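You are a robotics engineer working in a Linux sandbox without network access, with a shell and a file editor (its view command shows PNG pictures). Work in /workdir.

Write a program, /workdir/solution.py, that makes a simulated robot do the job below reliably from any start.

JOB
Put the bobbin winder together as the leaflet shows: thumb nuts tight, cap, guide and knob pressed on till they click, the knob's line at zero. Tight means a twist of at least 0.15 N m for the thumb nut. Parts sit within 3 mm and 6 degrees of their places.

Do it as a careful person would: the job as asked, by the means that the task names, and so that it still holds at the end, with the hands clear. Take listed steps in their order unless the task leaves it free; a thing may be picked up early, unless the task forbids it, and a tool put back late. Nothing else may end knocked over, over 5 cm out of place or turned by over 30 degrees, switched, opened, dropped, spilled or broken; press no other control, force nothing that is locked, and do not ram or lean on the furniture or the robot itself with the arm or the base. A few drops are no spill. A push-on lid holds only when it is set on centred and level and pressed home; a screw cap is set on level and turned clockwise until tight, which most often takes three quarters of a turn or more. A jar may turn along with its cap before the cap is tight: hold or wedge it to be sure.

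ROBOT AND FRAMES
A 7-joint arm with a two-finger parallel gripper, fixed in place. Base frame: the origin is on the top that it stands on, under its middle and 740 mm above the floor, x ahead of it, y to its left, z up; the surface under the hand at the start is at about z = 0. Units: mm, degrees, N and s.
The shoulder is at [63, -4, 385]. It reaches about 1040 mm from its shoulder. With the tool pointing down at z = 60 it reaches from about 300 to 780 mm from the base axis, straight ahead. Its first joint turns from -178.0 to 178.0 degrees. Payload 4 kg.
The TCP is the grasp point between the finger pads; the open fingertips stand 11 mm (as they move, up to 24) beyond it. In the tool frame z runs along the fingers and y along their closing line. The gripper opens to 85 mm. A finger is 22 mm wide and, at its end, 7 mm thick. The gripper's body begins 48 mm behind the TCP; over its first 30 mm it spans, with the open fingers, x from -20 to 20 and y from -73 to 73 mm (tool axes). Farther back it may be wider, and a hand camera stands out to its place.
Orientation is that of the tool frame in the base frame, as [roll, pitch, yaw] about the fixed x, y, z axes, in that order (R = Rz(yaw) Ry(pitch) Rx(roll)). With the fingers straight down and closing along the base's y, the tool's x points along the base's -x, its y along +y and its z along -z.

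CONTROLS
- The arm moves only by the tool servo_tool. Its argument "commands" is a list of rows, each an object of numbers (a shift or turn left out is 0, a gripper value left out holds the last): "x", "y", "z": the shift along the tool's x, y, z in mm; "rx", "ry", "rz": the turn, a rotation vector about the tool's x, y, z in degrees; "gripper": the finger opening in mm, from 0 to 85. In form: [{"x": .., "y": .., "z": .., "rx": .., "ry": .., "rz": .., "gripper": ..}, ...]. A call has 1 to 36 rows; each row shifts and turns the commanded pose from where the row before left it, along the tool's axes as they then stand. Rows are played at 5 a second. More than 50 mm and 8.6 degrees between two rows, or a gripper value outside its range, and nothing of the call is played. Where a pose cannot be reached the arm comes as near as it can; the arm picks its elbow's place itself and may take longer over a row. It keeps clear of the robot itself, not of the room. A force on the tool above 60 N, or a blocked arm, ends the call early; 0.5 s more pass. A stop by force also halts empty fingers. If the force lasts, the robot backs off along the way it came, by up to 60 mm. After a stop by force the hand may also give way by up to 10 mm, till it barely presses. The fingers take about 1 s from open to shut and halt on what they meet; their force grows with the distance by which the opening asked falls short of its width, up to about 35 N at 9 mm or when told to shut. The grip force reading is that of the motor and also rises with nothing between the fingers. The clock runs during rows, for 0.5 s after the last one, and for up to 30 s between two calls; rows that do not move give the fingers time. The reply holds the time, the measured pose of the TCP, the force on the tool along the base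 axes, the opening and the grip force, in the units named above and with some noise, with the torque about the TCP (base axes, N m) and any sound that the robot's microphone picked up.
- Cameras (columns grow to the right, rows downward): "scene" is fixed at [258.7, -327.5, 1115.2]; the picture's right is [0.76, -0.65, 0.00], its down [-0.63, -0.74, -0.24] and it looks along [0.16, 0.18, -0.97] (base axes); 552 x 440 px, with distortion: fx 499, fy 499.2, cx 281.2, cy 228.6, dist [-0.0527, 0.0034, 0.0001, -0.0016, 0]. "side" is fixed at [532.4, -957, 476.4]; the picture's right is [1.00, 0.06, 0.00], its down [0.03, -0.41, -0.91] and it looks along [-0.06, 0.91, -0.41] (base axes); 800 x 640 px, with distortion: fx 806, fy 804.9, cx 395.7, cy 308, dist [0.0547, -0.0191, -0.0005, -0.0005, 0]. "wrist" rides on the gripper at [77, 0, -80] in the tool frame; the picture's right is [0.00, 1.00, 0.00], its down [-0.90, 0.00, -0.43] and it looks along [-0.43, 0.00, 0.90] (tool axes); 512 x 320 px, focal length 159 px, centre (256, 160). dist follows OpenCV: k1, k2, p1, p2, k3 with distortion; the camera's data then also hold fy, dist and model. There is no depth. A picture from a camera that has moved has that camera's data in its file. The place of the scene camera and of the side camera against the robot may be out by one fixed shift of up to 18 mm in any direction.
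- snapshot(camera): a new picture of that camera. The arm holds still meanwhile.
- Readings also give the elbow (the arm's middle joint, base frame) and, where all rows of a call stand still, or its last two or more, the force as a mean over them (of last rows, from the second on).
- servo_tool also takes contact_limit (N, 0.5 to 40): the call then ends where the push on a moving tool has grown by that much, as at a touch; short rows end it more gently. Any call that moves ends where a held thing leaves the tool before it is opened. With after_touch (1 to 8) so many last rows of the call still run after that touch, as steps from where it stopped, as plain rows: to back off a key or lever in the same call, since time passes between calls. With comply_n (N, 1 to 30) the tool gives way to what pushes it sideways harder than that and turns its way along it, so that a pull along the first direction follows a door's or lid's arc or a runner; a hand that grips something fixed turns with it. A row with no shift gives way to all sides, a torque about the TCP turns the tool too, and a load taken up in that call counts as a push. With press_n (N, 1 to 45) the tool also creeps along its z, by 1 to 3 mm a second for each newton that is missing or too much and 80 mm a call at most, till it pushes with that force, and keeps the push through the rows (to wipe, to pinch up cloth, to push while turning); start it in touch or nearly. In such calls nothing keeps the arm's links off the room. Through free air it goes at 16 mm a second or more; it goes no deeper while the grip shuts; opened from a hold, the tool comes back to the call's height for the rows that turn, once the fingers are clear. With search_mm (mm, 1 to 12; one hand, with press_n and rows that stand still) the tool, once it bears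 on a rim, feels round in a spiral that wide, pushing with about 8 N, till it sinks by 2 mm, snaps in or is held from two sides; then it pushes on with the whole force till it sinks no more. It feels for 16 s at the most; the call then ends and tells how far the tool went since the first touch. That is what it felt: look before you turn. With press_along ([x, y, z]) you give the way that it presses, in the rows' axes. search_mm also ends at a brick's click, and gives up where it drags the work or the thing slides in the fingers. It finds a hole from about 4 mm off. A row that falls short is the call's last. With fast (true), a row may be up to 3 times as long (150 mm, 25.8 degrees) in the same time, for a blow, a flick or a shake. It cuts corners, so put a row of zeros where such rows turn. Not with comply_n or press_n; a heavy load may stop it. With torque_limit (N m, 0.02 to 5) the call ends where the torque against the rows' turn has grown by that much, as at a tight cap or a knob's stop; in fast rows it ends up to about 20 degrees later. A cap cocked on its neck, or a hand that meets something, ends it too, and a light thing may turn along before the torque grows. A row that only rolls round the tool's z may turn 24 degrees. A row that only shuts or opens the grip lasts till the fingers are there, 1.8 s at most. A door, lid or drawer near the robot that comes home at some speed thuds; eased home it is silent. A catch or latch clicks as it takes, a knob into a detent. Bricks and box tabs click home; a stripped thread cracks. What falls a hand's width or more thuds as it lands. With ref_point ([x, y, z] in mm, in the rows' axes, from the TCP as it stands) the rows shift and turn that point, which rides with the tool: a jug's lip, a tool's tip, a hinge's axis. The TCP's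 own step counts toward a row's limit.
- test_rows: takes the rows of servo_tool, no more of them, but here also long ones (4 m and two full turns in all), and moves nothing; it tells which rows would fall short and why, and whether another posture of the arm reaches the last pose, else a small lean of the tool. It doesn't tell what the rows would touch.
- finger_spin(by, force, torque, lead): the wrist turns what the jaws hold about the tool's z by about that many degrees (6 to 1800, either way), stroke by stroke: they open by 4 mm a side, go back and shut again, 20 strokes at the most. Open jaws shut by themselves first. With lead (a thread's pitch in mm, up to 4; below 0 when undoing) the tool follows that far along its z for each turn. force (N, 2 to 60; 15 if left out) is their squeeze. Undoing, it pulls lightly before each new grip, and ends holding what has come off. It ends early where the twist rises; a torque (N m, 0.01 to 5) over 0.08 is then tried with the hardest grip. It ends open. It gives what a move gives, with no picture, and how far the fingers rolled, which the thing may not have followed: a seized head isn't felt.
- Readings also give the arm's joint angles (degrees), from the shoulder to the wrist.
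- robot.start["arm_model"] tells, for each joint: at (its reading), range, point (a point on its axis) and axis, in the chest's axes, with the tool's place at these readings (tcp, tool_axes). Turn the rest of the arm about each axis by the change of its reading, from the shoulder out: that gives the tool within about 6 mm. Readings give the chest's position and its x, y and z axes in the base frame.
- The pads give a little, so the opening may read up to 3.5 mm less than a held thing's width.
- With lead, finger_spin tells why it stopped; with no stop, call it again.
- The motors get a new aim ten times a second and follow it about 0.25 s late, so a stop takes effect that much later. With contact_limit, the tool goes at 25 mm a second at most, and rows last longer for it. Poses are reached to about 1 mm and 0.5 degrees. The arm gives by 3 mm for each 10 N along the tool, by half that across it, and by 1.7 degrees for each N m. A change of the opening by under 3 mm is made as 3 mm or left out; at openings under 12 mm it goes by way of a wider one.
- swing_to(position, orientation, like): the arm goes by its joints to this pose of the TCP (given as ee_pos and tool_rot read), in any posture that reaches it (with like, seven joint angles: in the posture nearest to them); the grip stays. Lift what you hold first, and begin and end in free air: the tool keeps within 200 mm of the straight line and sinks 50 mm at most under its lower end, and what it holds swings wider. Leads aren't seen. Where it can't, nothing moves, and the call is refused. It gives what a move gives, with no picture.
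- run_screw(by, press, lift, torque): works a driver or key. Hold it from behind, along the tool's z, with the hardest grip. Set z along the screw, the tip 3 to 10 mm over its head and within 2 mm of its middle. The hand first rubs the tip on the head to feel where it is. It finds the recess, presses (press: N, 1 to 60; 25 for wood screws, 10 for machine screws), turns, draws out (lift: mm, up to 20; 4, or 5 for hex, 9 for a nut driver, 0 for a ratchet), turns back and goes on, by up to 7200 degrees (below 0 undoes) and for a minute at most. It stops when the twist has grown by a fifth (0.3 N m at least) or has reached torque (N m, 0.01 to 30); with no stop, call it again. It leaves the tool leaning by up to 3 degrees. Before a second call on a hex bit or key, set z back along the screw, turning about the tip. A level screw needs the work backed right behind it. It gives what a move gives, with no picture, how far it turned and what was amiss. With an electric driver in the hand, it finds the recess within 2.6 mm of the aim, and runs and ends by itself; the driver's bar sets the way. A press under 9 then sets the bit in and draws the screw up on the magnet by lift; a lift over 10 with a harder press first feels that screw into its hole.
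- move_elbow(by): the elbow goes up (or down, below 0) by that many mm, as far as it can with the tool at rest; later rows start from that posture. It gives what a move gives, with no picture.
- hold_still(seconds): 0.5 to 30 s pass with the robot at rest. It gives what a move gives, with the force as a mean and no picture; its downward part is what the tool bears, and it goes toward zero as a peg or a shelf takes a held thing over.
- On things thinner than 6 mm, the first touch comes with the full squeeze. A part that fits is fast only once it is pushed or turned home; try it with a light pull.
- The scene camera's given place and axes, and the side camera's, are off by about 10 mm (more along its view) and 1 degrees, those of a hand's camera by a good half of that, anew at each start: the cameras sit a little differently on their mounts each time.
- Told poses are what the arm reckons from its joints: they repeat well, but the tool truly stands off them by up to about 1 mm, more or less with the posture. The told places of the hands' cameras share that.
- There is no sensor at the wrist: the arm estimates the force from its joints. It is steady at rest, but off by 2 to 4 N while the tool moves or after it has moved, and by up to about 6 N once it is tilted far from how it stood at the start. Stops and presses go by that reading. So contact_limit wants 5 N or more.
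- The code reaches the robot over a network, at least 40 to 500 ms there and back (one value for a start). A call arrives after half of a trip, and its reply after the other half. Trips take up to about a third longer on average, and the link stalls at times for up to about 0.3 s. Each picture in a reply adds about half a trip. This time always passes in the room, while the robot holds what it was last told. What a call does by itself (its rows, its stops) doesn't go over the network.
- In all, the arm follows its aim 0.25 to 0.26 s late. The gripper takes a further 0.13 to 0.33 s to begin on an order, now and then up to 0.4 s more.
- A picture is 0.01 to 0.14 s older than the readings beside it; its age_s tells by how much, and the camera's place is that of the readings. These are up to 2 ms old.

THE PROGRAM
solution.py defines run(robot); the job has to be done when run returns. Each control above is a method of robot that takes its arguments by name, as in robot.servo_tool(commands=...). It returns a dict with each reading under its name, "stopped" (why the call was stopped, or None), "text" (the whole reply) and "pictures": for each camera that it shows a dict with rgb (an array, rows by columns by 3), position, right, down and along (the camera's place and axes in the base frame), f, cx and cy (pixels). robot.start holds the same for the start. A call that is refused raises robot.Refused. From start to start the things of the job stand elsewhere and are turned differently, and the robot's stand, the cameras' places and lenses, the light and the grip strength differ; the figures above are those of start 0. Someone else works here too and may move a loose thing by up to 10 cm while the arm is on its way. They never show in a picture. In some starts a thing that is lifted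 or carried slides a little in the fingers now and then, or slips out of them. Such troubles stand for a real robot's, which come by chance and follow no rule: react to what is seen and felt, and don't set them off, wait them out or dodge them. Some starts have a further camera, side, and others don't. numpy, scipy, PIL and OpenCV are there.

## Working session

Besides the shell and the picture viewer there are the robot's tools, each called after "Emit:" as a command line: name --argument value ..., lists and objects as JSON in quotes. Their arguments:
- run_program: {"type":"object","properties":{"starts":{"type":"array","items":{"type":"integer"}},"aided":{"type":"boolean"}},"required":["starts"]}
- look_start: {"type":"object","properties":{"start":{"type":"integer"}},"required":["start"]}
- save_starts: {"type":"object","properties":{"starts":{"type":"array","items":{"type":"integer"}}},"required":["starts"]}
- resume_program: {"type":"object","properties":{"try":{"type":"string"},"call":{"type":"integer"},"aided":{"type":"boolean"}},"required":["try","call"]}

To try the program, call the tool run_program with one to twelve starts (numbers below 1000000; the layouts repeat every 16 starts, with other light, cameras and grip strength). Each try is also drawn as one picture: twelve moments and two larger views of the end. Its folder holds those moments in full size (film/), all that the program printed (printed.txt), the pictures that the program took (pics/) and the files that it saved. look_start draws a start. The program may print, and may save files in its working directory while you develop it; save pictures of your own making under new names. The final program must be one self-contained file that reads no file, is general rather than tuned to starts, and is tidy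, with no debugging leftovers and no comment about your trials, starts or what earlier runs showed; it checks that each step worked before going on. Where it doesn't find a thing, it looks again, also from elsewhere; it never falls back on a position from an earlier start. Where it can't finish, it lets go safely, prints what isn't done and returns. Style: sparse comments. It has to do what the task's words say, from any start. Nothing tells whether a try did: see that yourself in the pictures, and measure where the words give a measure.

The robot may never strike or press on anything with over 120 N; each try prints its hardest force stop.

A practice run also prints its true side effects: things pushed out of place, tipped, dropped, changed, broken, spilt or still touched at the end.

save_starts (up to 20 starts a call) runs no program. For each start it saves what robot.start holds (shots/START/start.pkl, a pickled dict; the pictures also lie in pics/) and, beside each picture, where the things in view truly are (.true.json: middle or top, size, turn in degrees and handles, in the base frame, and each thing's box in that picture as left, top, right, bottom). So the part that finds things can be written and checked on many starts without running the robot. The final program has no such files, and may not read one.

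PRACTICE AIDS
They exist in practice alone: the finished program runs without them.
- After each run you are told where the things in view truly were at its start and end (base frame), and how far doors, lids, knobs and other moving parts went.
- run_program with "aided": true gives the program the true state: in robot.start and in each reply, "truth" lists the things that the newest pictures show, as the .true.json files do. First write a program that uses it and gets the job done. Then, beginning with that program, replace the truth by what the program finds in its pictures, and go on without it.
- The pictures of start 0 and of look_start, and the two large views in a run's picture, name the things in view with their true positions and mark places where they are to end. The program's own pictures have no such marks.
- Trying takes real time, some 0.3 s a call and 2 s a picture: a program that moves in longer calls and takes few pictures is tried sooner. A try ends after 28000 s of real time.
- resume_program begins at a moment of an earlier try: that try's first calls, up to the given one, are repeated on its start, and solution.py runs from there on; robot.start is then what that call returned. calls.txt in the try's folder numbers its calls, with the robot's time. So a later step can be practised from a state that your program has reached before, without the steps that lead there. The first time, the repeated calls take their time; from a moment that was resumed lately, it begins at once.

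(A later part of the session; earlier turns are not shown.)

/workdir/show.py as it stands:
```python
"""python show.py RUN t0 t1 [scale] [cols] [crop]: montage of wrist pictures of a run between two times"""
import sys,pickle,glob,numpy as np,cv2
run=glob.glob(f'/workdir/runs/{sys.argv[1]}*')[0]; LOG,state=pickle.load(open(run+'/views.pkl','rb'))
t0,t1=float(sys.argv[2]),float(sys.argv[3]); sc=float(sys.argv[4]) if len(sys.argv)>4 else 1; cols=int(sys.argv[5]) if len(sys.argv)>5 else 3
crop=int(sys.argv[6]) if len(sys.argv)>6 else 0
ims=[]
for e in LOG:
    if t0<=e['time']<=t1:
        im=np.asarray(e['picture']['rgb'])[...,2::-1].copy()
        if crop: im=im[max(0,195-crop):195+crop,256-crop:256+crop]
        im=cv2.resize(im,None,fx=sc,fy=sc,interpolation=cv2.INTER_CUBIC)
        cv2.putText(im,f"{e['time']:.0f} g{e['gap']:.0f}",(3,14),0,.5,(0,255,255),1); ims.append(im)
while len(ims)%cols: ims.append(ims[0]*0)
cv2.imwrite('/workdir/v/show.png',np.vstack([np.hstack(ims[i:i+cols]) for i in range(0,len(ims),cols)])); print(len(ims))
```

Emit:
run_program --starts '[0,3,8,9]' --aided true

```text
start 0: the program ran to its end; ended at 1332 s after 629 calls; force stops 0; side effects: none; picture: runs/014_start0/film.png
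truly, at the start (base frame, mm): winder housing middle [469.0, -42.0, 58.0], turned -60.0 degrees; tension base middle [259.0, 50.0, 5.0], turned 10.0 degrees; felt washer middle [308.0, 298.0, 26.0], turned -48.0 degrees; tension disc middle [268.0, 343.0, 26.0], turned -48.0 degrees; tension disc middle [348.0, 254.0, 26.0], turned -48.0 degrees; felt washer middle [388.0, 210.0, 26.0], turned -48.0 degrees; tension spring middle [93.0, 229.0, 8.0], turned -38.0 degrees; stop lever middle [390.0, -186.0, 5.0], turned 74.0 degrees; drive collar middle [645.0, -422.0, 5.0], turned 98.0 degrees; empty bobbin middle [566.0, -261.0, 6.0], turned -62.0 degrees; felt pad middle [216.0, -55.0, 5.0], turned -105.0 degrees; cone holder middle [227.0, 459.0, 21.0], turned -94.0 degrees; quilting thread cone middle [195.0, 274.0, 50.0], turned 43.0 degrees; square mast middle [234.0, 380.0, 89.0], turned -48.0 degrees; eyelet bar middle [643.0, -13.0, 14.0], turned -55.0 degrees; thumb nut middle [237.0, 193.0, 7.0], turned 100.0 degrees
truly, at the end (base frame, mm): winder housing middle [469.0, -42.0, 58.0], turned -60.0 degrees; tension base middle [443.0, -67.0, 59.0], turned -34.0 degrees; felt washer middle [442.0, -67.0, 74.0], turned -120.0 degrees; tension disc middle [442.0, -67.0, 71.0], turned -60.0 degrees; tension disc middle [443.0, -67.0, 68.0], turned -106.0 degrees; felt washer middle [443.0, -67.0, 65.0], turned -94.0 degrees; tension spring middle [442.0, -67.0, 84.0], turned -143.0 degrees; stop lever middle [533.0, -121.0, 69.0], turned -150.0 degrees; drive collar middle [484.0, -143.0, 59.0], turned 150.0 degrees; empty bobbin middle [484.0, -142.0, 70.0], turned 163.0 degrees; felt pad middle [216.0, -55.0, 5.0], turned -105.0 degrees; cone holder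 middle [227.0, 459.0, 21.0], turned -94.0 degrees; quilting thread cone middle [195.0, 274.0, 50.0], turned 43.0 degrees; square mast middle [234.0, 380.0, 89.0], turned -48.0 degrees; eyelet bar middle [643.0, -13.0, 14.0], turned -55.0 degrees; thumb nut middle [442.0, -67.0, 99.0], turned 8.0 degrees
Traceback (most recent call last):
  File "solution.py", line 2001, in run
    try: job.assemble()
         ~~~~~~~~~~~~^^
  File "solution.py", line 1949, in assemble
    self.do(self.bench.steps[0])
    ~~~~~~~^^^^^^^^^^^^^^^^^^^^^
  File "solution.py", line 1942, in do
    raise trouble or Trouble('it does not go home')
<run_path>.Trouble: it does not go home

left 6 cpu 40

start 3: the program ran to its end; ended at 3770 s after 660 calls; force stops 0; side effects: none; picture: runs/014_start3/film.png
truly, at the start (base frame, mm): winder housing middle [450.0, -81.0, 58.0], turned -46.0 degrees; tension base middle [273.0, -126.0, 5.0], turned 160.0 degrees; felt washer middle [327.0, 220.0, 26.0], turned -47.0 degrees; tension disc middle [287.0, 264.0, 26.0], turned -47.0 degrees; tension disc middle [368.0, 176.0, 26.0], turned -47.0 degrees; felt washer middle [409.0, 132.0, 26.0], turned -47.0 degrees; tension spring middle [457.0, 283.0, 8.0], turned -120.0 degrees; stop lever middle [528.0, 88.0, 5.0], turned -27.0 degrees; drive collar middle [737.0, -209.0, 5.0], turned 125.0 degrees; empty bobbin middle [673.0, -345.0, 6.0], turned -50.0 degrees; felt pad middle [356.0, -233.0, 5.0], turned -74.0 degrees; cone holder middle [527.0, 7.0, 21.0], turned -136.0 degrees; quilting thread cone middle [225.0, 405.0, 50.0], turned 169.0 degrees; square mast middle [253.0, 301.0, 89.0], turned -47.0 degrees; eyelet bar middle [851.0, -150.0, 14.0], turned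 180.0 degrees; thumb nut middle [234.0, 29.0, 7.0], turned -82.0 degrees
truly, at the end (base frame, mm): winder housing middle [451.0, -81.0, 58.0], turned -46.0 degrees; tension base middle [430.0, -112.0, 59.0], turned 173.0 degrees; felt washer middle [431.0, -111.0, 74.0], turned -92.0 degrees; tension disc middle [430.0, -111.0, 71.0], turned -61.0 degrees; tension disc middle [430.0, -111.0, 68.0], turned -91.0 degrees; felt washer middle [430.0, -111.0, 65.0], turned -91.0 degrees; tension spring middle [431.0, -112.0, 84.0], turned -168.0 degrees; stop lever middle [531.0, -142.0, 69.0], turned -139.0 degrees; drive collar middle [489.0, -174.0, 59.0], turned 3.0 degrees; empty bobbin middle [488.0, -174.0, 70.0], turned -157.0 degrees; felt pad middle [356.0, -233.0, 5.0], turned -74.0 degrees; cone holder middle [527.0, 7.0, 21.0], turned -136.0 degrees; quilting thread cone middle [225.0, 405.0, 50.0], turned 169.0 degrees; square mast middle [253.0, 301.0, 89.0], turned -47.0 degrees; eyelet bar middle [851.0, -150.0, 14.0], turned 180.0 degrees; thumb nut middle [430.0, -111.0, 99.0], turned -154.0 degrees
Traceback (most recent call last):
  File "solution.py", line 2001, in run
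    try: job.assemble()
         ~~~~~~~~~~~~^^
  File "solution.py", line 1949, in assemble
    self.do(self.bench.steps[0])
    ~~~~~~~^^^^^^^^^^^^^^^^^^^^^
  File "solution.py", line 1942, in do
    raise trouble or Trouble('it does not go home')
<run_path>.Trouble: it does not go home

left 8 cpu 28

start 8: the program ran to its end; ended at 1920 s after 929 calls; force stops 0; side effects: none; picture: runs/014_start8/film.png
truly, at the start (base frame, mm): winder housing middle [496.0, -124.0, 58.0], turned 46.0 degrees; tension base middle [255.0, -204.0, 5.0], turned 118.0 degrees; felt washer middle [286.0, 187.0, 26.0], turned -45.0 degrees; tension disc middle [244.0, 230.0, 26.0], turned -45.0 degrees; tension disc middle [329.0, 145.0, 26.0], turned -45.0 degrees; felt washer middle [371.0, 103.0, 26.0], turned -45.0 degrees; tension spring middle [438.0, 3.0, 8.0], turned -111.0 degrees; stop lever middle [391.0, -29.0, 5.0], turned 126.0 degrees; drive collar middle [592.0, -351.0, 5.0], turned -156.0 degrees; empty bobbin middle [319.0, -345.0, 6.0], turned -88.0 degrees; felt pad middle [191.0, -61.0, 5.0], turned 84.0 degrees; cone holder middle [506.0, 38.0, 21.0], turned -74.0 degrees; quilting thread cone middle [329.0, 405.0, 50.0], turned -79.0 degrees; square mast middle [208.0, 265.0, 89.0], turned -45.0 degrees; eyelet bar middle [808.0, -201.0, 14.0], turned 161.0 degrees; thumb nut middle [202.0, 105.0, 7.0], turned 137.0 degrees
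truly, at the end (base frame, mm): winder housing middle [496.0, -124.0, 58.0], turned 46.0 degrees; tension base middle [528.0, -144.0, 59.0], turned 148.0 degrees; felt washer middle [527.0, -144.0, 74.0], turned -104.0 degrees; tension disc middle [527.0, -143.0, 71.0], turned -59.0 degrees; tension disc middle [528.0, -144.0, 68.0], turned -90.0 degrees; felt washer middle [527.0, -143.0, 65.0], turned -75.0 degrees; tension spring middle [527.0, -143.0, 84.0], turned -81.0 degrees; stop lever middle [554.0, -41.0, 69.0], turned -44.0 degrees; drive collar middle [589.0, -83.0, 59.0], turned 157.0 degrees; empty bobbin middle [589.0, -83.0, 70.0], turned 172.0 degrees; felt pad middle [409.0, -168.0, 114.0], turned 123.0 degrees; cone holder middle [506.0, 38.0, 21.0], turned -74.0 degrees; quilting thread cone middle [329.0, 405.0, 50.0], turned -79.0 degrees; square mast middle [208.0, 265.0, 89.0], turned -45.0 degrees; eyelet bar middle [808.0, -201.0, 14.0], turned 161.0 degrees; thumb nut middle [527.0, -143.0, 99.0], turned 51.0 degrees
Traceback (most recent call last):
  File "solution.py", line 2001, in run
    try: job.assemble()
         ~~~~~~~~~~~~^^
  File "solution.py", line 1949, in assemble
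    self.do(self.bench.steps[0])
    ~~~~~~~^^^^^^^^^^^^^^^^^^^^^
  File "solution.py", line 1942, in do
    raise trouble or Trouble('it does not go home')
<run_path>.Trouble: it does not go home

left 5 cpu 51

start 9: the program ran to its end; ended at 1669 s after 743 calls; force stops 0; side effects: none; picture: runs/014_start9/film.png
truly, at the start (base frame, mm): winder housing middle [414.0, -39.0, 58.0], turned -45.0 degrees; tension base middle [513.0, 45.0, 5.0], turned 130.0 degrees; felt washer middle [289.0, 266.0, 26.0], turned -46.0 degrees; tension disc middle [247.0, 309.0, 26.0], turned -46.0 degrees; tension disc middle [331.0, 223.0, 26.0], turned -46.0 degrees; felt washer middle [373.0, 180.0, 26.0], turned -46.0 degrees; tension spring middle [224.0, -106.0, 8.0], turned 36.0 degrees; stop lever middle [308.0, -172.0, 5.0], turned 160.0 degrees; drive collar middle [603.0, -50.0, 5.0], turned 133.0 degrees; empty bobbin middle [499.0, -198.0, 6.0], turned -128.0 degrees; felt pad middle [397.0, 302.0, 5.0], turned 148.0 degrees; cone holder middle [286.0, 114.0, 21.0], turned -157.0 degrees; quilting thread cone middle [173.0, 255.0, 50.0], turned -21.0 degrees; square mast middle [213.0, 345.0, 89.0], turned -46.0 degrees; eyelet bar middle [769.0, -310.0, 14.0], turned 66.0 degrees; thumb nut middle [201.0, -47.0, 7.0], turned -170.0 degrees
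truly, at the end (base frame, mm): winder housing middle [414.0, -39.0, 58.0], turned -45.0 degrees; tension base middle [394.0, -70.0, 59.0], turned 115.0 degrees; felt washer middle [394.0, -70.0, 74.0], turned -105.0 degrees; tension disc middle [394.0, -70.0, 71.0], turned -61.0 degrees; tension disc middle [394.0, -70.0, 68.0], turned -105.0 degrees; felt washer middle [394.0, -69.0, 65.0], turned -91.0 degrees; tension spring middle [395.0, -70.0, 84.0], turned 51.0 degrees; stop lever middle [308.0, -172.0, 5.0], turned 160.0 degrees; drive collar middle [453.0, -132.0, 59.0], turned 88.0 degrees; empty bobbin middle [499.0, -198.0, 6.0], turned -128.0 degrees; felt pad middle [397.0, 302.0, 5.0], turned 148.0 degrees; cone holder middle [286.0, 114.0, 21.0], turned -157.0 degrees; quilting thread cone middle [173.0, 255.0, 50.0], turned -21.0 degrees; square mast middle [213.0, 345.0, 89.0], turned -46.0 degrees; eyelet bar middle [769.0, -310.0, 14.0], turned 66.0 degrees; thumb nut middle [394.0, -70.0, 99.0], turned 167.0 degrees
Traceback (most recent call last):
  File "solution.py", line 2001, in run
    try: job.assemble()
         ~~~~~~~~~~~~^^
  File "solution.py", line 1949, in assemble
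    self.do(self.bench.steps[0])
    ~~~~~~~^^^^^^^^^^^^^^^^^^^^^
  File "solution.py", line 1942, in do
    raise trouble or Trouble('it does not go home')
<run_path>.Trouble: it does not go home

left 12 cpu 50
```

```bash
cd /workdir && grep -h "measure" runs/014_start*/log.txt | awk '{print $2}' | sort -n | awk '{a[NR]=$1} END{print NR, a[1],a[2],a[3],a[5],a[10],a[20],a[int(NR/2)]}'; grep -h "SLID" runs/014_start*/log.txt; echo; grep -v "track\|  new\|gone" runs/014_start8/log.txt | cut -c1-170 | grep -v "spun\|review\|inspect" | sed -n '1,60p'
```

```text
186 -27.5 -6.9 0.22 0.48 0.55 0.61 0.76
   measure 0.7 [0.1 0.4 0.2] | 0.9 [0.2 0.3 2.5] SLID T[-0.5 -0.1  0.5] tilt 0/0
   measure 0.57 [0.2 0.5 0. ] | 0.79 [  1.4   0.4 -24.1] SLID T[-0.1 -0.2 -0.5] tilt 1/0
   measure 0.22 [ 0.6 -0.1 -0.1] | 0.78 [-3.2  0.7 17.4] SLID T[-1.1 -0.3 -3.5] tilt 18/0
   measure 0.56 [0.8 0.  0. ] | 0.82 [ 0.5 -0.1  4.9] SLID 
   measure 0.41 [0.4 0.1 0. ] | 0.82 [1.1 0.1 4. ] SLID T[ 1.3 -0.  -0.1] tilt 3/0
   measure 0.55 [-0.3  0.3  0.1] | 0.77 [-0.1  0.1  3.1] SLID T[ 1.2  0.4 -0.6] tilt 1/0
   measure 0.59 [-0.4  0.4  0.1] | 0.84 [-0.6  0.3  2.4] SLID T[ 0.2  0.  -0.5] tilt 2/0
   measure 0.66 [-0.5 -0.1  0.1] | 0.9 [-0.7 -0.   2.6] SLID T[ 0.3 -0.  -0.2] tilt 1/0
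   measure 0.65 [-0.4 -0.   0.1] | 0.9 [-0.3  0.   3.2] SLID T[ 0.5  0.3 -0. ] tilt 1/0

base t 152.5 nothing [ 254. -204.    5.] lean 0.0 tilt -20.0 cost 0.4 
   near 0.76 [-0.5  0.7 -0.4] -0.5 T[ 0.7 -0.8 -0.8] tilt 0/0
   measure 0.9 [-0.2 -0.   0.2] | 0.94 [-0.2  0.   1. ]  T[ 0.2 -0.  -1.1] tilt 0/0
   measure 0.8 [-0.3  0.2  0.3] | 0.86 [-0.3  0.2  1.3]  T[ 0.4 -0.1 -0.6] tilt 0/0
   measure 0.87 [-0.3  0.1  0.3] | 0.93 [-0.3  0.2  1.4]  T[ 0.7 -0.1 -1.1] tilt 1/1
   enter 0.0  -5.4 off [-0.6  0.2] F [0.0, 0.6, 0.6]
   measure 0.88 [-0.2  0.1  0.3] | 0.94 [-0.2  0.1  1.2]  T[ 0.2  0.  -0.6] tilt 0/0
   down 53.6 want 53.7 [-0.5  0.1 -0.4] 0.88
   on pin 0.86 [-0.1 -0.3 -1.4] | 0.86 [-0.1 -0.3 -1.4] True T[-0.2 -0.1 -0.7] tilt 0/0
washer t 199.9 rack [371. 102.  25.] lean 0.0 tilt -10.0 cost 0.3 
   near 0.82 [-0.2 -0.4 -0.1] 23.8 T[-0.1 -0.7 -0.7] tilt 0/0
   measure 0.73 [-0.3 -0.   0.2] | 0.91 [-0.2  0.   2.6]  T[ 0.   0.2 -0.6] tilt 1/1
   measure 0.7 [-0.3 -0.2  0.1] | 0.74 [-0.3 -0.1  1.1]  T[ 0.5 -0.1  0.1] tilt 1/0
   measure 0.72 [-0.2  0.1  0.1] | 0.87 [-0.3  0.1  2.7]  T[ 0.6 -0.7 -0.4] tilt 1/0
   enter 0.0  -6.7 off [0.  0.4] F [-1.8, 0.8, 1.0]
   measure 0.75 [0.  0.2 0.1] | 0.82 [0.1 0.2 1.3]  T[ 0.2 -0.2 -0.8] tilt 1/0
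   down 69.1 want 69.6 [-0.   0.1  5.1] 0.75
   on pin 0.76 [-0.1  0.1  1. ] | 0.8 [-0.1 -0.3  1.4] True T[ 0.6 -1.3  1. ] tilt 0/0
disc t 239.2 rack [328. 144.  26.] lean 0.0 tilt -20.0 cost 0.4 
   near 0.74 [-0.1 -0.1 -0. ] 24.0 T[ 0.2 -0.3 -0.6] tilt 0/0
   measure 0.58 [-0.2 -0.1  0.1] | 0.72 [-0.6 -0.2  4. ]  T[ 0.2 -0.3 -0.1] tilt 0/0
   measure 0.8 [-0.1  0.3  0.1] | 0.8 [-0.1  0.2  0.6]  T[-0.4  0.1  0.1] tilt 1/0
   measure 0.62 [-0.3  0.2  0. ] | 0.63 [-0.7 -0.2  3.7]  T[-0.4 -0.6  0.3] tilt 0/0
   enter 0.0  -5.6 off [0.1 0.5] F [-1.1, 0.0, 0.8]
   measure 0.41 [0.4 0.1 0. ] | 0.82 [1.1 0.1 4. ] SLID T[ 1.3 -0.  -0.1] tilt 3/0
   down 70.8 want 72.3 [ 0.4 -0.   3.8] 0.82
   on pin 0.81 [ 0.3 -0.1 -1.5] | 0.81 [ 0.3 -0.1 -1.5] True T[ 0.3 -0.1 -1.7] tilt 0/0
disc t 277.4 rack [244. 229.  26.] lean 0.0 tilt -20.0 cost 0.4 
   near 0.81 [-0.3 -0.3 -0.1] 23.8 T[ 0.2 -0.5 -0.8] tilt 0/0
   measure 0.68 [-0.3  0.1  0. ] | 0.81 [-0.7 -0.2  2.8]  T[ 0.6 -0.2 -0.2] tilt 1/0
   measure 0.8 [-0.1  0.2  0.1] | 0.82 [-0.1  0.2  0.4]  T[ 0.1  0.1 -0.8] tilt 0/0
   measure 0.71 [-0.1  0.1  0. ] | 0.74 [-0.6  0.   3.9]  T[ 0.1 -0.2 -0.1] tilt 1/0
   enter 0.0  -6.4 off [0.3 0. ] F [-0.6, 0.6, 0.5]
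   measure 0.7 [-0.1  0.2  0.1] | 0.73 [-0.1  0.2  0.6]  T[-0.3 -0.6 -0.2] tilt 1/0
   down 74.8 want 75.4 [-0.  -0.3  4.8] 0.7
   on pin 0.94 [ 0.1 -0.1 -1.1] | 0.94 [ 0.1 -0.1 -1.1] True T[-0.2 -0.6  0.1] tilt 0/0
washer t 316.8 rack [285. 187.  25.] lean 0.0 tilt -20.0 cost 0.4 
   near 0.84 [-0.  -0.3  0.1] 24.0 T[-0.5 -0.3 -0.4] tilt 0/0
   measure 0.86 [-0.3 -0.2  0.1] | 0.89 [-0.3 -0.2  0.8]  T[-0.  -1.  -0.5] tilt 0/0
   measure 0.74 [-0.   0.2  0.1] | 0.87 [-0.1  0.2  2.3]  T[ 0.2  0.1 -0.2] tilt 1/0
   measure 0.57 [-0.2 -0.1  0. ] | 0.62 [-0.2 -0.   0.7]  T[ 0.6 -0.6 -0. ] tilt 1/0
   enter 0.0  -6.1 off [0.1 0.3] F [-0.3, 0.8, 0.3]
   measure 0.83 [ 0.  -0.   0.1] | 0.86 [0.1 0.1 0.9]  T[-0.   0.1 -0.6] tilt 1/0
   down 77.5 want 78.4 [-0.   0.1  4.5] 0.83
   on pin 0.73 [ 0.1 -0.1 -1.1] | 0.73 [ 0.1 -0.1 -1.1] True T[-0.1 -0.7 -0.2] tilt 0/0
spring t 357.2 nothing [438.   3.   8.] lean 0.0 tilt -10.0 cost 0.3 
   near 0.78 [ 0.2 -0.1  0.4] 0.6 T[-0.4 -0.5  0.6] tilt 0/0
   measure 0.8 [ 0.3  0.2 -0.1] | 0.88 [ 0.2  0.2 -2.5]  T[-0.4  0.2  0.6] tilt 0/0
   measure 0.82 [ 0.2  0.1 -0.1] | 0.84 [ 0.2  0.1 -1.1]  T[ 0.1 -0.4  0.5] tilt 0/0
   measure 0.74 [ 0.2  0.2 -0.1] | 0.79 [ 0.2  0.1 -1.4]  T[-0.3  0.1  0.3] tilt 0/0
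   enter 0.0  -5.5 off [-0.1 -0.1] F [-0.4, 0.3, 0.7]
   measure 0.76 [ 0.3  0.  -0.1] | 0.79 [ 0.1 -0.  -2.5]  T[ 0.3 -0.4  0.9] tilt 0/0
   down 75.0 want 75.9 [ 0.6  0.3 -1. ] 0.76
   on pin 0.68 [0.2 0.2 0. ] | 0.71 [0.2 0.2 0.2] True T[-0.2 -0.8  0.3] tilt 0/0
nut t 395.8 nothing [202. 104.   9.] lean 0.0 tilt -30.0 cost 0.6 
   near 0.89 [ 0.1 -0.1  0. ] 0.3 T[ 0.3 -0.5  0. ] tilt 0/0
   measure 0.72 [ 0.1  0.1 -0.1] | 0.78 [ 0.1  0.1 -1.1]  T[ 0.2 -0.2 -0.1] tilt 0/0
   measure 0.75 [0.  0.1 0. ] | 0.78 [0.1 0.1 2.2]  T[ 0.8 -0.5  0.3] tilt 0/0
   measure 0.78 [ 0.1  0.2 -0. ] | 0.78 [ 0.1  0.2 -0.2]  T[ 0.8 -0.6 -0.4] tilt 1/0
   enter 0.0  -6.3 off [ 0.1 -0.1] F [1.1, 0.3, -0.1]
```

```bash
cd /workdir && grep -v "track\|  new\|gone" runs/014_start8/log.txt | cut -c1-170 | sed -n '/^guide/,$p' | head -64
```

```text
guide t 1085.7 nothing [ 562. -432.    7.] lean 90.0 tilt 0.0 cost 0.0 stage
   review {'bobbin': 0.29, 'guide': 0.72} [ 561.3 -432.5    7.4]
   near 0.86 [ 0.2 -0.3  0.3] 7.7 
   measure 0.84 [0.  0.2 0. ] | 0.84 [0.  0.3 0.1]  
   measure 0.84 [ 0.   0.2 -0. ] | 0.89 [-0.2  0.1 -3.1]  
guide t 1122.2 nothing [ 360. -361.    7.] lean 90.0 tilt -35.0 cost 0.2 
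   review {'guide': 0.63} [ 357.8 -360.     7.1]
   near 0.72 [ 0.2 -0.9  0.4] 7.4 
   measure 0.55 [-0.1 -0.1 -0.1] | 0.63 [-1.2 -0.  -7.7]  
   measure 0.75 [-0.1  0.  -0. ] | 0.8 [ 2.4  0.1 14.6]  
   measure 0.74 [-0.1  0.1 -0. ] | 0.84 [ 2.7  0.2 16.1]  
   enter 0.0  -5.6 off [ 0.6 -0.2] F [-0.4, -0.4, -0.9]
   press 20 True 54.5
   on pin 0.54 [ 0.1 -0.   0.1] | 0.55 [ 0.2 -0.3  2.4] True 
   inspect 0.54 [ 0.1 -0.   0.1] 0
knob t 1175.8 nothing [137.  66.   8.] lean 0.0 tilt -40.0 cost 0.8 
   review {'spring': 0.17, 'collar': 0.32, 'bobbin': 0.33, 'knob': 0.66} [136.6  66.3   8.2]
   near 0.72 [1.1 0.1 0.2] 0.4 
   measure 0.62 [ 0.3  0.  -0.1] | 0.63 [ 0.7 -0.1  1.8]  
   measure 0.86 [ 0.2  0.3 -0.1] | 0.86 [ 0.2  0.3 -0.6]  
   measure 0.88 [ 0.2  0.2 -0.1] | 0.89 [ 0.1  0.2 -0.5]  
   enter 0.0  -5.9 off [ 0.2 -0.2] F [-2.2, 0.1, -0.2]
   press 20 True 55.9
   on pin 0.83 [-0.1  0.2  0.2] | 0.82 [-0.1  0.2  0.2] True 
   inspect 0.83 [-0.1  0.2  0.2] 0.2
pad t 1224.9 nothing [191. -61.   4.] lean 0.0 tilt -40.0 cost 0.8 
   review {'pad': 0.77} [190.7 -60.3   4.3]
   near 0.6 [ 0.1 -0.5  0.1] 0.2 T[-0.1 -0.1 -0.6] tilt 0/0
   TROUBLE 1241.6 the part slipped out of the fingers
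pad t 1250.2 nothing [226. -95.   4.] lean 0.0 tilt -30.0 cost 0.6 
   review {'pad': 0.77} [225.4 -94.9   4. ]
   near 0.64 [-0.2  0.2 -0.1] -0.3 T[ 0.1 -0.4 -1.3] tilt 0/0
   TROUBLE 1263.2 the part slipped out of the fingers
pad t 1271.2 nothing [225. -95.   4.] lean 0.0 tilt -30.0 cost 0.6 
   review {'pad': 0.75} [224.6 -94.2   3.8]
   near 0.63 [ 0.1 -0.3  0.4] -0.0 T[ 0.7 -0.5 -1.3] tilt 0/0
   measure 0.59 [-0.5 -0.6  0.2] | 0.62 [ -4.1   0.2 -10.6]  T[ 0.2 -0.4  0.1] tilt 1/0
   measure 0.66 [-0.6 -0.6  0.1] | 0.65 [-0.6 -0.5  0.1]  T[ 0.1 -0.4 -0.8] tilt 0/0
   measure 0.63 [-0.5 -0.5  0.2] | 0.71 [-3.2  0.3 -7.4]  T[0.2 0.1 0.1] tilt 0/0
   TROUBLE 1298.2 the part slipped out of the fingers
   refused it found no way there; nothing moved [  57.8   36.3    3.3   95.8   25.9   52.  -109.8] [  83.44   14.1     0.    139.18   34.55   39.01 -137.07] [  83.44   14
   refused it found no way there; nothing moved [  57.7   28.5    3.2   98.9   30.3   43.2 -116.8] [  83.44   14.1     0.    139.18   34.55   39.01 -137.07] [  83.44   14
   refused it found no way there; nothing moved [  78.7    2.8   -5.2  132.3   26.3   54.7 -125.2] [  83.44   14.1     0.    139.18   34.55   39.01 -137.07] [  83.44   14
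   refused it found no way there; nothing moved [  78.    -1.    -5.3  139.3   34.7   38.7 -137.2] [  83.44   14.1     0.    139.18   34.55   39.01 -137.07] [  83.44   14
   refused it found no way there; nothing moved [  36.4   25.     0.   118.1   31.4   45.5 -124.4] [  83.44   14.1     0.    139.18   34.55   39.01 -137.07] [  83.44   14
   refused it found no way there; nothing moved [  36.7   22.2    0.3  115.5   29.6   50.3 -121.2] [  83.44   14.1     0.    139.18   34.55   39.01 -137.07] [  83.44   14
   refused it found no way there; nothing moved [  73.    -0.7  -10.2  139.    34.5   38.7 -136.7] [  83.44   14.1     0.    139.18   34.55   39.01 -137.07] [  83.44   14
   refused it found no way there; nothing moved [  37.5   17.6    1.2  118.2   31.3   45.2 -124.7] [  83.44   14.1     0.    139.18   34.55   39.01 -137.07] [  83.44   14
   TROUBLE 1636.3 it was not found
   TROUBLE 1767.1 it was not found
   TROUBLE 1917.8 it was not found
Traceback (most recent call last):
  File "solution.py", line 2001, in run
    try: job.assemble()
         ~~~~~~~~~~~~^^
  File "solution.py", line 1949, in assemble
    self.do(self.bench.steps[0])
    ~~~~~~~^^^^^^^^^^^^^^^^^^^^^
  File "solution.py", line 1942, in do
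    raise trouble or Trouble('it does not go home')
<run_path>.Trouble: it does not go home
```

```bash
cd /workdir && awk '$1>1234 && $1<1302' runs/014_start8/trace.txt | cut -c1-230 | grep -v hold_still; grep -h -B3 -A8 "17.4" runs/014_start*/log.txt | grep -v track | cut -c1-150; for s in 0 3 9; do echo == $s; grep -v "track\|  new\|gone" runs/014_start$s/log.txt | grep -B6 -A3 -m2 "TROUBLE" | cut -c1-250; done
```

```text
1236.5 servo_tool 16 {'contact_limit': 8} [196.5, -66.1, 27.4] F [0.2, 0.2, 0.6] M [-0.22, 0.0, 0.33] gap 68.5 0.1 None []
1239.1 servo_tool 3 {'contact_limit': 8} [195.0, -64.8, 24.5] F [0.6, -0.3, 0.6] M [-0.08, 0.1, 0.1] gap 68.5 0.0 None []
1240.5 servo_tool 1 {} [194.9, -64.8, 23.8] F [0.3, -0.1, 1.1] M [-0.1, -0.07, 0.17] gap 49.9 2.3 None []
1241.6 servo_tool 2 {'contact_limit': 15} [194.7, -64.9, 29.3] F [0.3, -0.4, 0.6] M [-0.2, 0.12, 0.11] gap 49.6 0.6 stopped in row 2: the held thing left the tool; the commanded pose is now the measured one []
1243.6 servo_tool 6 {} [228.9, -98.9, 87.3] F [-2.3, -0.9, -0.1] M [-0.04, -0.03, -0.07] gap 49.6 1.0 None []
1245.0 servo_tool 1 {} [229.3, -98.5, 87.4] F [-2.3, -0.9, -0.2] M [-0.06, -0.13, -0.13] gap 60.5 0.0 None []
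1251.6 servo_tool 1 {} [229.3, -98.5, 87.3] F [-2.3, -1.0, -0.1] M [-0.04, -0.13, -0.13] gap 68.5 0.0 None []
1252.8 swing_to 0 {} [254.7, -124.3, 89.3] F [-0.4, -0.8, -0.2] M [-0.19, 0.22, 0.09] gap 68.5 0.0 None []
1258.0 servo_tool 16 {'contact_limit': 8} [229.0, -98.4, 28.1] F [0.3, 0.3, 0.7] M [-0.15, 0.23, 0.18] gap 68.5 0.0 None []
1260.6 servo_tool 3 {'contact_limit': 8} [228.2, -97.8, 24.4] F [-0.1, -0.1, 0.9] M [-0.12, 0.17, 0.2] gap 68.5 0.1 None []
1261.9 servo_tool 1 {} [228.3, -97.9, 24.5] F [-0.2, -0.2, 1.8] M [-0.14, 0.19, 0.2] gap 49.9 1.7 None []
1263.2 servo_tool 2 {'contact_limit': 15} [227.7, -97.6, 29.7] F [-0.2, 0.0, 0.7] M [-0.15, 0.05, 0.06] gap 49.6 0.9 stopped in row 2: the held thing left the tool; the commanded pose is now the measured one []
1265.1 servo_tool 6 {} [254.5, -124.1, 94.7] F [-0.6, 0.6, 0.9] M [-0.28, -0.04, 0.25] gap 48.6 0.1 None []
1266.1 servo_tool 1 {} [254.5, -124.0, 94.8] F [-0.6, 0.6, 1.1] M [-0.23, 0.0, 0.18] gap 60.2 0.0 None []
1272.7 servo_tool 1 {} [254.5, -124.0, 94.8] F [-0.6, 0.7, 1.1] M [-0.24, 0.0, 0.18] gap 68.8 0.0 None []
1273.5 swing_to 0 {} [254.1, -123.8, 89.1] F [-0.7, 0.4, 1.6] M [-0.33, 0.07, 0.23] gap 68.8 0.0 None []
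1278.8 servo_tool 16 {'contact_limit': 8} [228.1, -97.9, 28.5] F [0.2, -1.5, 2.5] M [-0.04, -0.15, 0.01] gap 68.8 0.0 None []
1281.4 servo_tool 3 {'contact_limit': 8} [227.4, -97.3, 24.1] F [0.3, -0.6, 1.5] M [-0.1, 0.01, 0.06] gap 68.8 0.0 None []
1282.6 servo_tool 1 {} [227.5, -97.4, 24.3] F [0.4, -0.5, 1.9] M [-0.12, 0.01, 0.09] gap 49.6 1.9 None []
1283.6 servo_tool 2 {'contact_limit': 15} [227.4, -97.4, 29.5] F [-0.9, -0.9, 1.0] M [-0.15, 0.03, 0.01] gap 49.6 1.3 None []
1285.5 servo_tool 6 {} [254.2, -123.9, 95.3] F [-1.6, 0.2, -0.3] M [-0.27, -0.09, -0.09] gap 49.6 1.4 None []
1288.4 swing_to 0 {} [254.3, -124.2, 165.4] F [-0.8, 0.4, 0.7] M [-0.24, -0.11, 0.34] gap 49.3 1.1 None []
1290.7 swing_to 0 {} [412.5, -169.1, 165.3] F [-0.4, 1.7, 0.6] M [-0.62, 0.11, 0.42] gap 49.3 1.0 None []
1293.6 servo_tool 4 {'contact_limit': 8} [412.6, -169.8, 148.7] F [-0.2, 1.9, 0.4] M [-0.41, -0.03, 0.51] gap 49.6 1.2 None []
1296.2 servo_tool 3 {'contact_limit': 8} [412.5, -169.8, 143.9] F [0.0, 1.6, 0.5] M [-0.54, 0.27, 0.5] gap 49.3 1.1 None []
1298.2 servo_tool 7 {'contact_limit': 6} [413.0, -169.3, 133.7] F [0.0, 2.5, 0.8] M [-0.22, -0.07, 0.33] gap 49.3 0.6 stopped in row 7: the held thing left the tool; the commanded pose is now the measured one []
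1299.4 servo_tool 3 {} [412.9, -169.7, 165.6] F [0.5, 0.5, 0.1] M [-0.28, 0.14, 0.1] gap 49.6 1.5 None []
1300.6 servo_tool 1 {} [412.9, -169.7, 164.9] F [0.6, 0.6, 0.0] M [-0.34, 0.19, 0.17] gap 60.5 0.1 None []
collar t 815.5 pin [ 482. -143.   81.] lean 0.0 tilt 0.0 cost 0.0 
   review {'collar': 0.58} [ 483.9 -143.6   81.1]
   near 0.46 [-0.   0.1 -0.7] 75.5 T[-0.9 -0.5 -2.6] tilt 20/0
   measure 0.22 [ 0.6 -0.1 -0.1] | 0.78 [-3.2  0.7 17.4] SLID T[-1.1 -0.3 -3.5] tilt 18/0
   down 75.8 want 54 [ 0.7 -0.5 21.8] 0.78
   on pin 0.84 [-0.1  0.1 -1. ] | 0.84 [-0.1  0.1 -1. ] False T[ 0.3 -0.1 -0.4] tilt 0/0
   on pin 0.82 [-0.   0.1 -1.4] | 0.82 [-0.   0.1 -1.4] False T[ 0.4  0.2 -0.7] tilt 0/0
   inspect 0.82 [-0.   0.1 -1.4] 0
bobbin t 863.5 nothing [ 567. -262.    5.] lean 0.0 tilt 0.0 cost 0.0 
   review {'collar': 0.09, 'bobbin': 0.84, 'guide': 0.1, 'knob': 0.1, 'pad': 0.11} [ 566.1 -262.1    5.4]
   near 0.85 [0.2 0.3 0. ] -0.0 T[-0.3 -0.8 -0.6] tilt 0/0
--
collar t 689.2 nothing [ 737. -209.    5.] lean 0.0 tilt 10.0 cost 0.1 
   review {'spring': 0.1, 'collar': 0.83, 'knob': 0.65} [ 737.4 -208.5    5.2]
   near 0.83 [-0.1 -0.1 -0.3] 0.1 T[-0.1  0.4 -0.1] tilt 0/0
   measure 0.74 [0.1 0.3 0. ] | 0.93 [  1.5   0.  -17.4]  T[-0.   0.5 -0.1] tilt 0/0
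   measure 0.75 [ 0.1 -0.3  0. ] | 0.91 [  1.5   0.1 -17.4]  T[ 0.6  0.  -0.7] tilt 0/0
   measure 0.76 [ 0.1 -0.2  0. ] | 0.92 [  1.5   0.  -19.5]  T[ 0.8 -0.2 -0.2] tilt 0/0
   enter 0.0  -6.5 off [ 0.3 -0.3] F [1.9, -2.3, 1.8]
   measure 0.7 [-0.  -0.3 -0. ] | 0.87 [  1.4   0.1 -17.3]  T[ 0.2  0.1 -0.3] tilt 0/0
   down 53.7 want 53.8 [ 0.8  0.3 -0.3] 0.7
   on pin 0.82 [ 0.2 -0.1  0.4] | 0.82 [ 0.2 -0.1  0.4] True T[-0.4 -0.3  0.2] tilt 0/0
== 0
   measure 0.71 [-0.   0.2  0.1] | 0.74 [0.1 0.3 1.5]  
   enter 0.0  -6.2 off [ 0.5 -0.3] F [0.0, 1.6, 0.5]
   press 20 True 57.7
   on pin 0.75 [-0.1 -0.1  0.3] | 0.75 [-0.1 -0.1  0.3] True 
   inspect 0.75 [-0.1 -0.1  0.3] 0
knob t 1304.2 nothing [ 36. 298.   8.] lean 0.0 tilt 0.0 cost 0.5 
   TROUBLE 1306.1 no free way there
knob t 1309.1 nothing [ 36. 298.   8.] lean 0.0 tilt 0.0 cost 0.5 
   TROUBLE 1310.9 no free way there
knob t 1313.8 nothing [ 36. 298.   8.] lean 0.0 tilt 0.0 cost 0.5 
   TROUBLE 1315.9 no free way there
knob t 1318.8 nothing [ 36. 298.   8.] lean 0.0 tilt 0.0 cost 0.5 
== 3
   down 76.4 want 76.3 [0.5 0.5 0.4] 0.63
   on pin 0.78 [0.2 0.3 0.7] | 0.78 [0.1 0.3 1.2] True T[-0.7 -0.4  0.6] tilt 0/0
   inspect 0.78 [0.2 0.3 0.7] 0
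nut t 429.2 nothing [ 672. -194.    8.] lean 0.0 tilt 0.0 cost 0.0 
   review {'nut': 0.77, 'holder': 0.29} [ 671.3 -192.7    8.3]
   near 0.08 [-0.1 -0.  -0.1] -0.3 
   TROUBLE 440.2 the part has moved
nut t 444.1 nothing [234.  30.   8.] lean 0.0 tilt -30.0 cost 0.6 
   review {'nut': 0.95, 'holder': 0.15} [234.   28.8   8.5]
   near 0.89 [0.6 0.3 0.8] 0.7 T[-0.2 -0.1  0.9] tilt 0/0
--
   down 64.1 want 63.3 [ 0.1 -0.   0.3] 0.61
   on pin 0.75 [-0.1  0.3  0.8] | 0.73 [0.2 0.4 1.5] True T[-0.7  0.   0.8] tilt 0/0
   inspect 0.75 [-0.1  0.3  0.8] 0.5
nut t 880.8 nothing [ 708. -129.    9.] lean 0.0 tilt 0.0 cost 0.0 
   review {'nut': 0.75, 'holder': 0.19} [ 709.2 -126.4    8.6]
   near 0.8 [-0.7 -0.4  0.3] 0.3 
   TROUBLE 908.0 the part slipped out of the fingers
nut t 915.1 nothing [ 741. -102.    9.] lean 0.0 tilt 0.0 cost 0.0 
   review {'nut': 0.64, 'holder': 0.35} [ 740.7 -101.5    8.4]
   near 0.64 [-0.3  0.2 -0.8] -1.0 
== 9
   measure 0.54 [-0.3 -0.4  0.1] | 0.62 [  0.3   0.  -31.9]  T[-0.  -0.4 -1.4] tilt 0/0
   enter 0.0  -6.6 off [0.3 0.3] F [-0.3, 0.1, -0.3]
   measure 0.5 [-0.3 -0.4  0. ] | 0.66 [  0.3  -0.  -31.8]  T[-0.1 -0.4 -1.8] tilt 0/0
   down 53.2 want 53.6 [ 0.5  0.3 -0.8] 0.5
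   on pin 0.0 [-0.3 -0.  -1.4] | 0.0 [-0.3 -0.  -1.4] True T[-0.5 -0.8 -1.4] tilt 0/0
   on pin 0.0 [-0.1 -0.3 -1.8] | 0.0 [-0.1 -0.3 -1.8] True T[ 0.3 -0.9 -1.8] tilt 0/0
   TROUBLE 801.7 the part is not on its pin
   TROUBLE 979.2 it was not found
   TROUBLE 1193.4 it was not found
   TROUBLE 1349.0 it was not found
   TROUBLE 1509.0 it was not found
```

```bash
cd /workdir && grep -v "track\|  new\|gone" runs/014_start0/log.txt | grep -A9 -m1 "^collar" | cut -c1-150; grep refused runs/014_start0/log.txt | head -3; grep -v "track\|  new\|gone" runs/014_start3/log.txt | sed -n '/908.0/,$p' | head -24 | cut -c1-150;  awk '$1>895 && $1<935' runs/014_start3/trace.txt | cut -c1-200 | grep -v hold_still; python show.py 014_start9 780 802 2 3 100
```

```text
collar t 740.9 nothing [ 645. -422.    5.] lean 0.0 tilt 10.0 cost 0.1 
   review {'spring': 0.13, 'collar': 0.84, 'bobbin': 0.09, 'knob': 0.6} [ 644.7 -422.4    4.7]
   near 0.81 [-0.1 -0.2  0.1] -0.0 T[ 0.1 -0.7 -0.2] tilt 0/0
   measure 0.57 [0.2 0.5 0. ] | 0.79 [  1.4   0.4 -24.1] SLID T[-0.1 -0.2 -0.5] tilt 1/0
   measure 0.73 [-0.1  0.1 -0. ] | 0.73 [-0.1  0.1 -0. ]  T[-0.  -0.  -0.9] tilt 24/0
   measure 0.76 [-0.  0. -0.] | 0.83 [  0.   -0.2 -14.7]  T[ 0.1 -0.1 -0.7] tilt 24/0
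   enter 0.0 BLOCKED -0.4 off [0. 0.] F [-0.7, 0.8, 1.6]
   felt -6.9 off [-0.3 -0.6] stopped in row 5: it sank and bears again, or is held from two sides; the commanded pose is now the measured one ['chest 
   measure 0.89 [-0.1 -0.2 -0. ] | 0.89 [-0.1 -0.2 -0.1]  T[-0.5 -0.6 -1.1] tilt 25/1
   down 77.1 want 56.6 [-0.2 -0.6 23.1] 0.89
   refused it found no way there; nothing moved [-18.7  -1.6  10.8 118.6  -7.2  70.5  34.6] [-78.36 -13.08   0.   130.54   0.07  72.55   0.37] [-78.36 -13.08   0.   130.54   0.07  72.55   0.37]
   refused it found no way there; nothing moved [-18.3  -2.4  10.7 115.6  -6.3  74.2  32.3] [-78.36 -13.08   0.   130.54   0.07  72.55   0.37] [-78.36 -13.08   0.   130.54   0.07  72.55   0.37]
   refused it found no way there; nothing moved [-30.3  -6.2  -1.2 118.3  -6.9  70.4  33.9] [-78.36 -13.08   0.   130.54   0.07  72.55   0.37] [-78.36 -13.08   0.   130.54   0.07  72.55   0.37]
   TROUBLE 908.0 the part slipped out of the fingers
nut t 915.1 nothing [ 741. -102.    9.] lean 0.0 tilt 0.0 cost 0.0 
   review {'nut': 0.64, 'holder': 0.35} [ 740.7 -101.5    8.4]
   near 0.64 [-0.3  0.2 -0.8] -1.0 
   measure 0.62 [0.1 0.1 0. ] | 0.79 [0.3 0.1 6.8]  
   TROUBLE 935.0 the part slipped out of the fingers
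nut t 949.8 nothing [ 662. -127.    9.] lean 0.0 tilt 0.0 cost 0.0 
   review {'guide': 0.06, 'knob': 0.08, 'nut': 0.66, 'holder': 0.31} [ 661.  -125.3    8.4]
   near 0.58 [-0.6  0.1 -0.8] -0.9 
   measure 0.62 [ 0.1 -0.   0. ] | 0.78 [ 0.3 -0.1  7.3]  
   measure 0.56 [0.8 0.  0. ] | 0.82 [ 0.5 -0.1  4.9] SLID 
   measure 0.75 [0.  0.1 0. ] | 0.74 [ 0.1  0.1 -0.3]  
   enter 0.0  -6.4 off [1.3 0.1] F [4.7, -2.1, 3.6]
   on pin 0.79 [ 0.6  0.  -3.1] | 0.79 [ 0.6  0.  -3.1] False 
   inspect 0.79 [ 0.6  0.  -3.1] 0
nut t 993.5 pin [ 546. -129.   80.] lean 0.0 tilt 0.0 cost 0.0 
   review {'nut': 0.73} [ 546.4 -127.1   79.9]
   near 0.66 [-0.2 -0.1 -0.1] 71.1 
   spun None [ 545.2 -127.3   98.5] ['fingers rolled: 900.0']
   spun None [ 545.4 -128.5  100.1] ['fingers rolled: 870.0']
   spun None [ 545.9 -128.5   99.9] ['fingers rolled: 710.0']
   spun None [ 544.6 -127.6  101.5] ['fingers rolled: 720.0']
   spun None [ 544.8 -127.5  103.1] ['fingers rolled: 900.0']
   spun None [ 544.6 -128.2  104.1] ['fingers rolled: 720.0']
895.6 swing_to 0 {} [708.6, -128.6, 102.7] F [1.2, 0.9, 0.2] M [-0.09, 0.23, 0.06] gap 39.1 0.1 None []
900.9 servo_tool 16 {'contact_limit': 8} [708.9, -126.7, 30.8] F [3.1, -0.2, 2.4] M [0.14, 0.29, 0.18] gap 39.1 0.1 None []
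903.6 servo_tool 3 {'contact_limit': 8} [708.8, -126.6, 27.6] F [3.4, -0.7, 3.4] M [0.29, 0.38, 0.04] gap 39.1 0.0 None []
905.0 servo_tool 1 {} [708.7, -126.8, 27.6] F [3.5, -0.7, 3.5] M [0.28, 0.4, 0.04] gap 24.4 34.4 None []
906.1 servo_tool 2 {'contact_limit': 15} [708.2, -126.5, 33.0] F [1.9, -0.7, -1.0] M [0.14, 0.27, -0.13] gap 24.4 33.4 None []
908.0 servo_tool 5 {} [708.7, -126.5, 107.7] F [1.9, 0.0, 1.7] M [0.04, 0.3, 0.02] gap 0.0 15.2 stopped in row 5: the held thing left the tool; the commanded pose is now the measured one []
909.9 servo_tool 1 {} [708.8, -126.6, 107.5] F [1.9, 0.1, 1.8] M [0.04, 0.29, 0.03] gap 60.0 0.1 None []
916.7 servo_tool 1 {} [708.8, -126.5, 107.5] F [1.9, 0.0, 1.9] M [0.05, 0.3, 0.03] gap 39.1 0.1 None []
918.1 swing_to 0 {} [740.3, -101.8, 101.2] F [1.4, 0.5, 3.5] M [-0.02, 0.05, 0.03] gap 39.1 0.2 None []
923.1 servo_tool 15 {'contact_limit': 8} [741.0, -101.2, 31.7] F [2.5, -0.1, 4.9] M [0.05, 0.32, 0.25] gap 39.1 0.1 None []
926.0 servo_tool 4 {'contact_limit': 8} [740.4, -101.6, 26.7] F [2.6, -1.2, 2.3] M [0.18, 0.44, 0.13] gap 39.1 0.1 None []
927.4 servo_tool 1 {} [740.5, -101.6, 26.9] F [2.6, -1.0, 2.1] M [0.18, 0.43, 0.14] gap 23.9 33.8 None []
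928.5 servo_tool 2 {'contact_limit': 15} [740.7, -101.8, 31.4] F [1.8, -0.7, 1.1] M [0.02, 0.23, -0.01] gap 23.9 33.7 None []
930.3 servo_tool 6 {} [740.2, -101.8, 106.2] F [0.8, -0.4, -0.1] M [0.02, 0.17, -0.02] gap 23.9 33.7 None []
6
```

View /workdir/v/show.png

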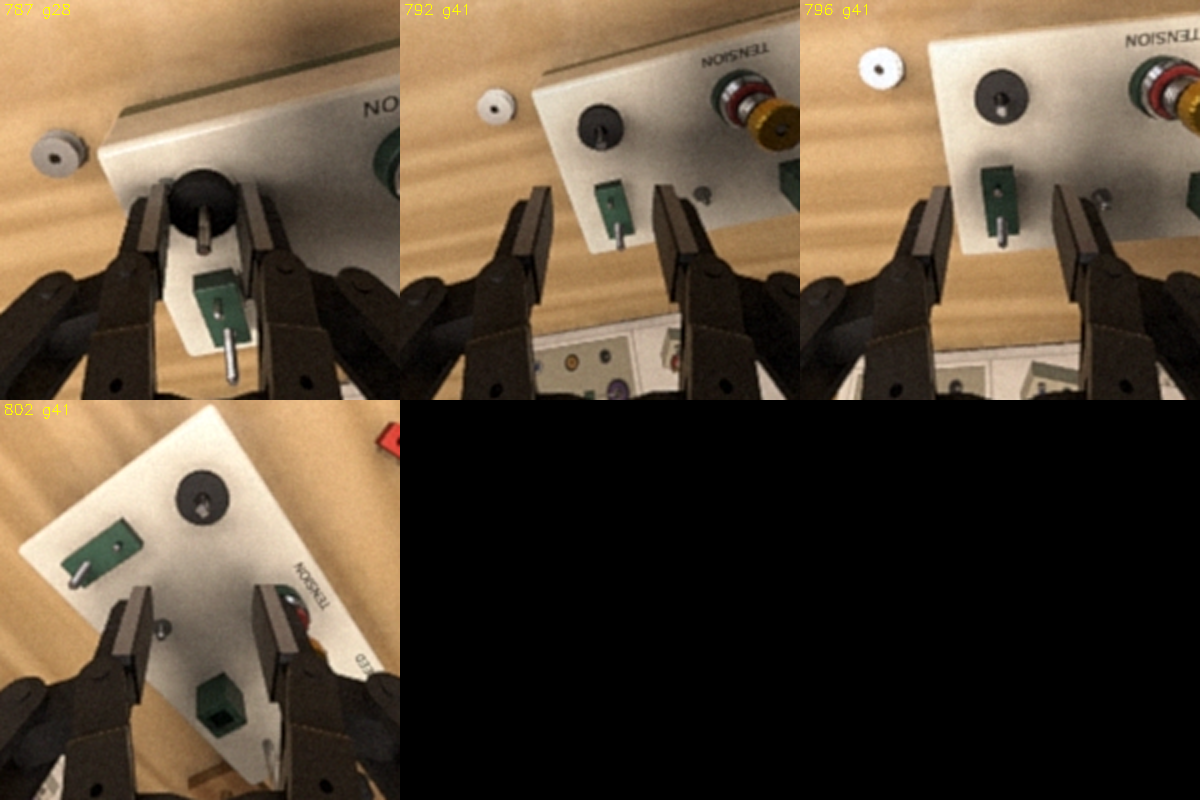

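```bash
cd /workdir && python show.py 014_start3 890 962 3 4 55 && awk '$1>930 && $1<950' runs/014_start3/trace.txt | cut -c1-200 | grep -v hold_still
```

```text
12
930.3 servo_tool 6 {} [740.2, -101.8, 106.2] F [0.8, -0.4, -0.1] M [0.02, 0.17, -0.02] gap 23.9 33.7 None []
935.0 swing_to 0 {} [651.4, -124.2, 123.5] F [0.7, -3.3, 0.6] M [0.59, 0.25, 0.11] gap 0.0 25.6 the held thing left the tool; the commanded pose is now the measured one ['heard: thud']
936.9 servo_tool 1 {} [651.2, -123.8, 123.7] F [3.0, 0.1, 1.0] M [0.14, 0.53, 0.16] gap 60.0 0.0 None []
942.5 swing_to 0 {} [661.2, -110.8, 216.0] F [-0.5, -2.0, 1.8] M [0.25, -0.12, -0.03] gap 60.0 0.0 None []
947.0 swing_to 0 {} [604.5, -126.0, 211.8] F [0.4, -0.9, 3.1] M [0.19, 0.37, 0.07] gap 60.0 0.0 None []
```

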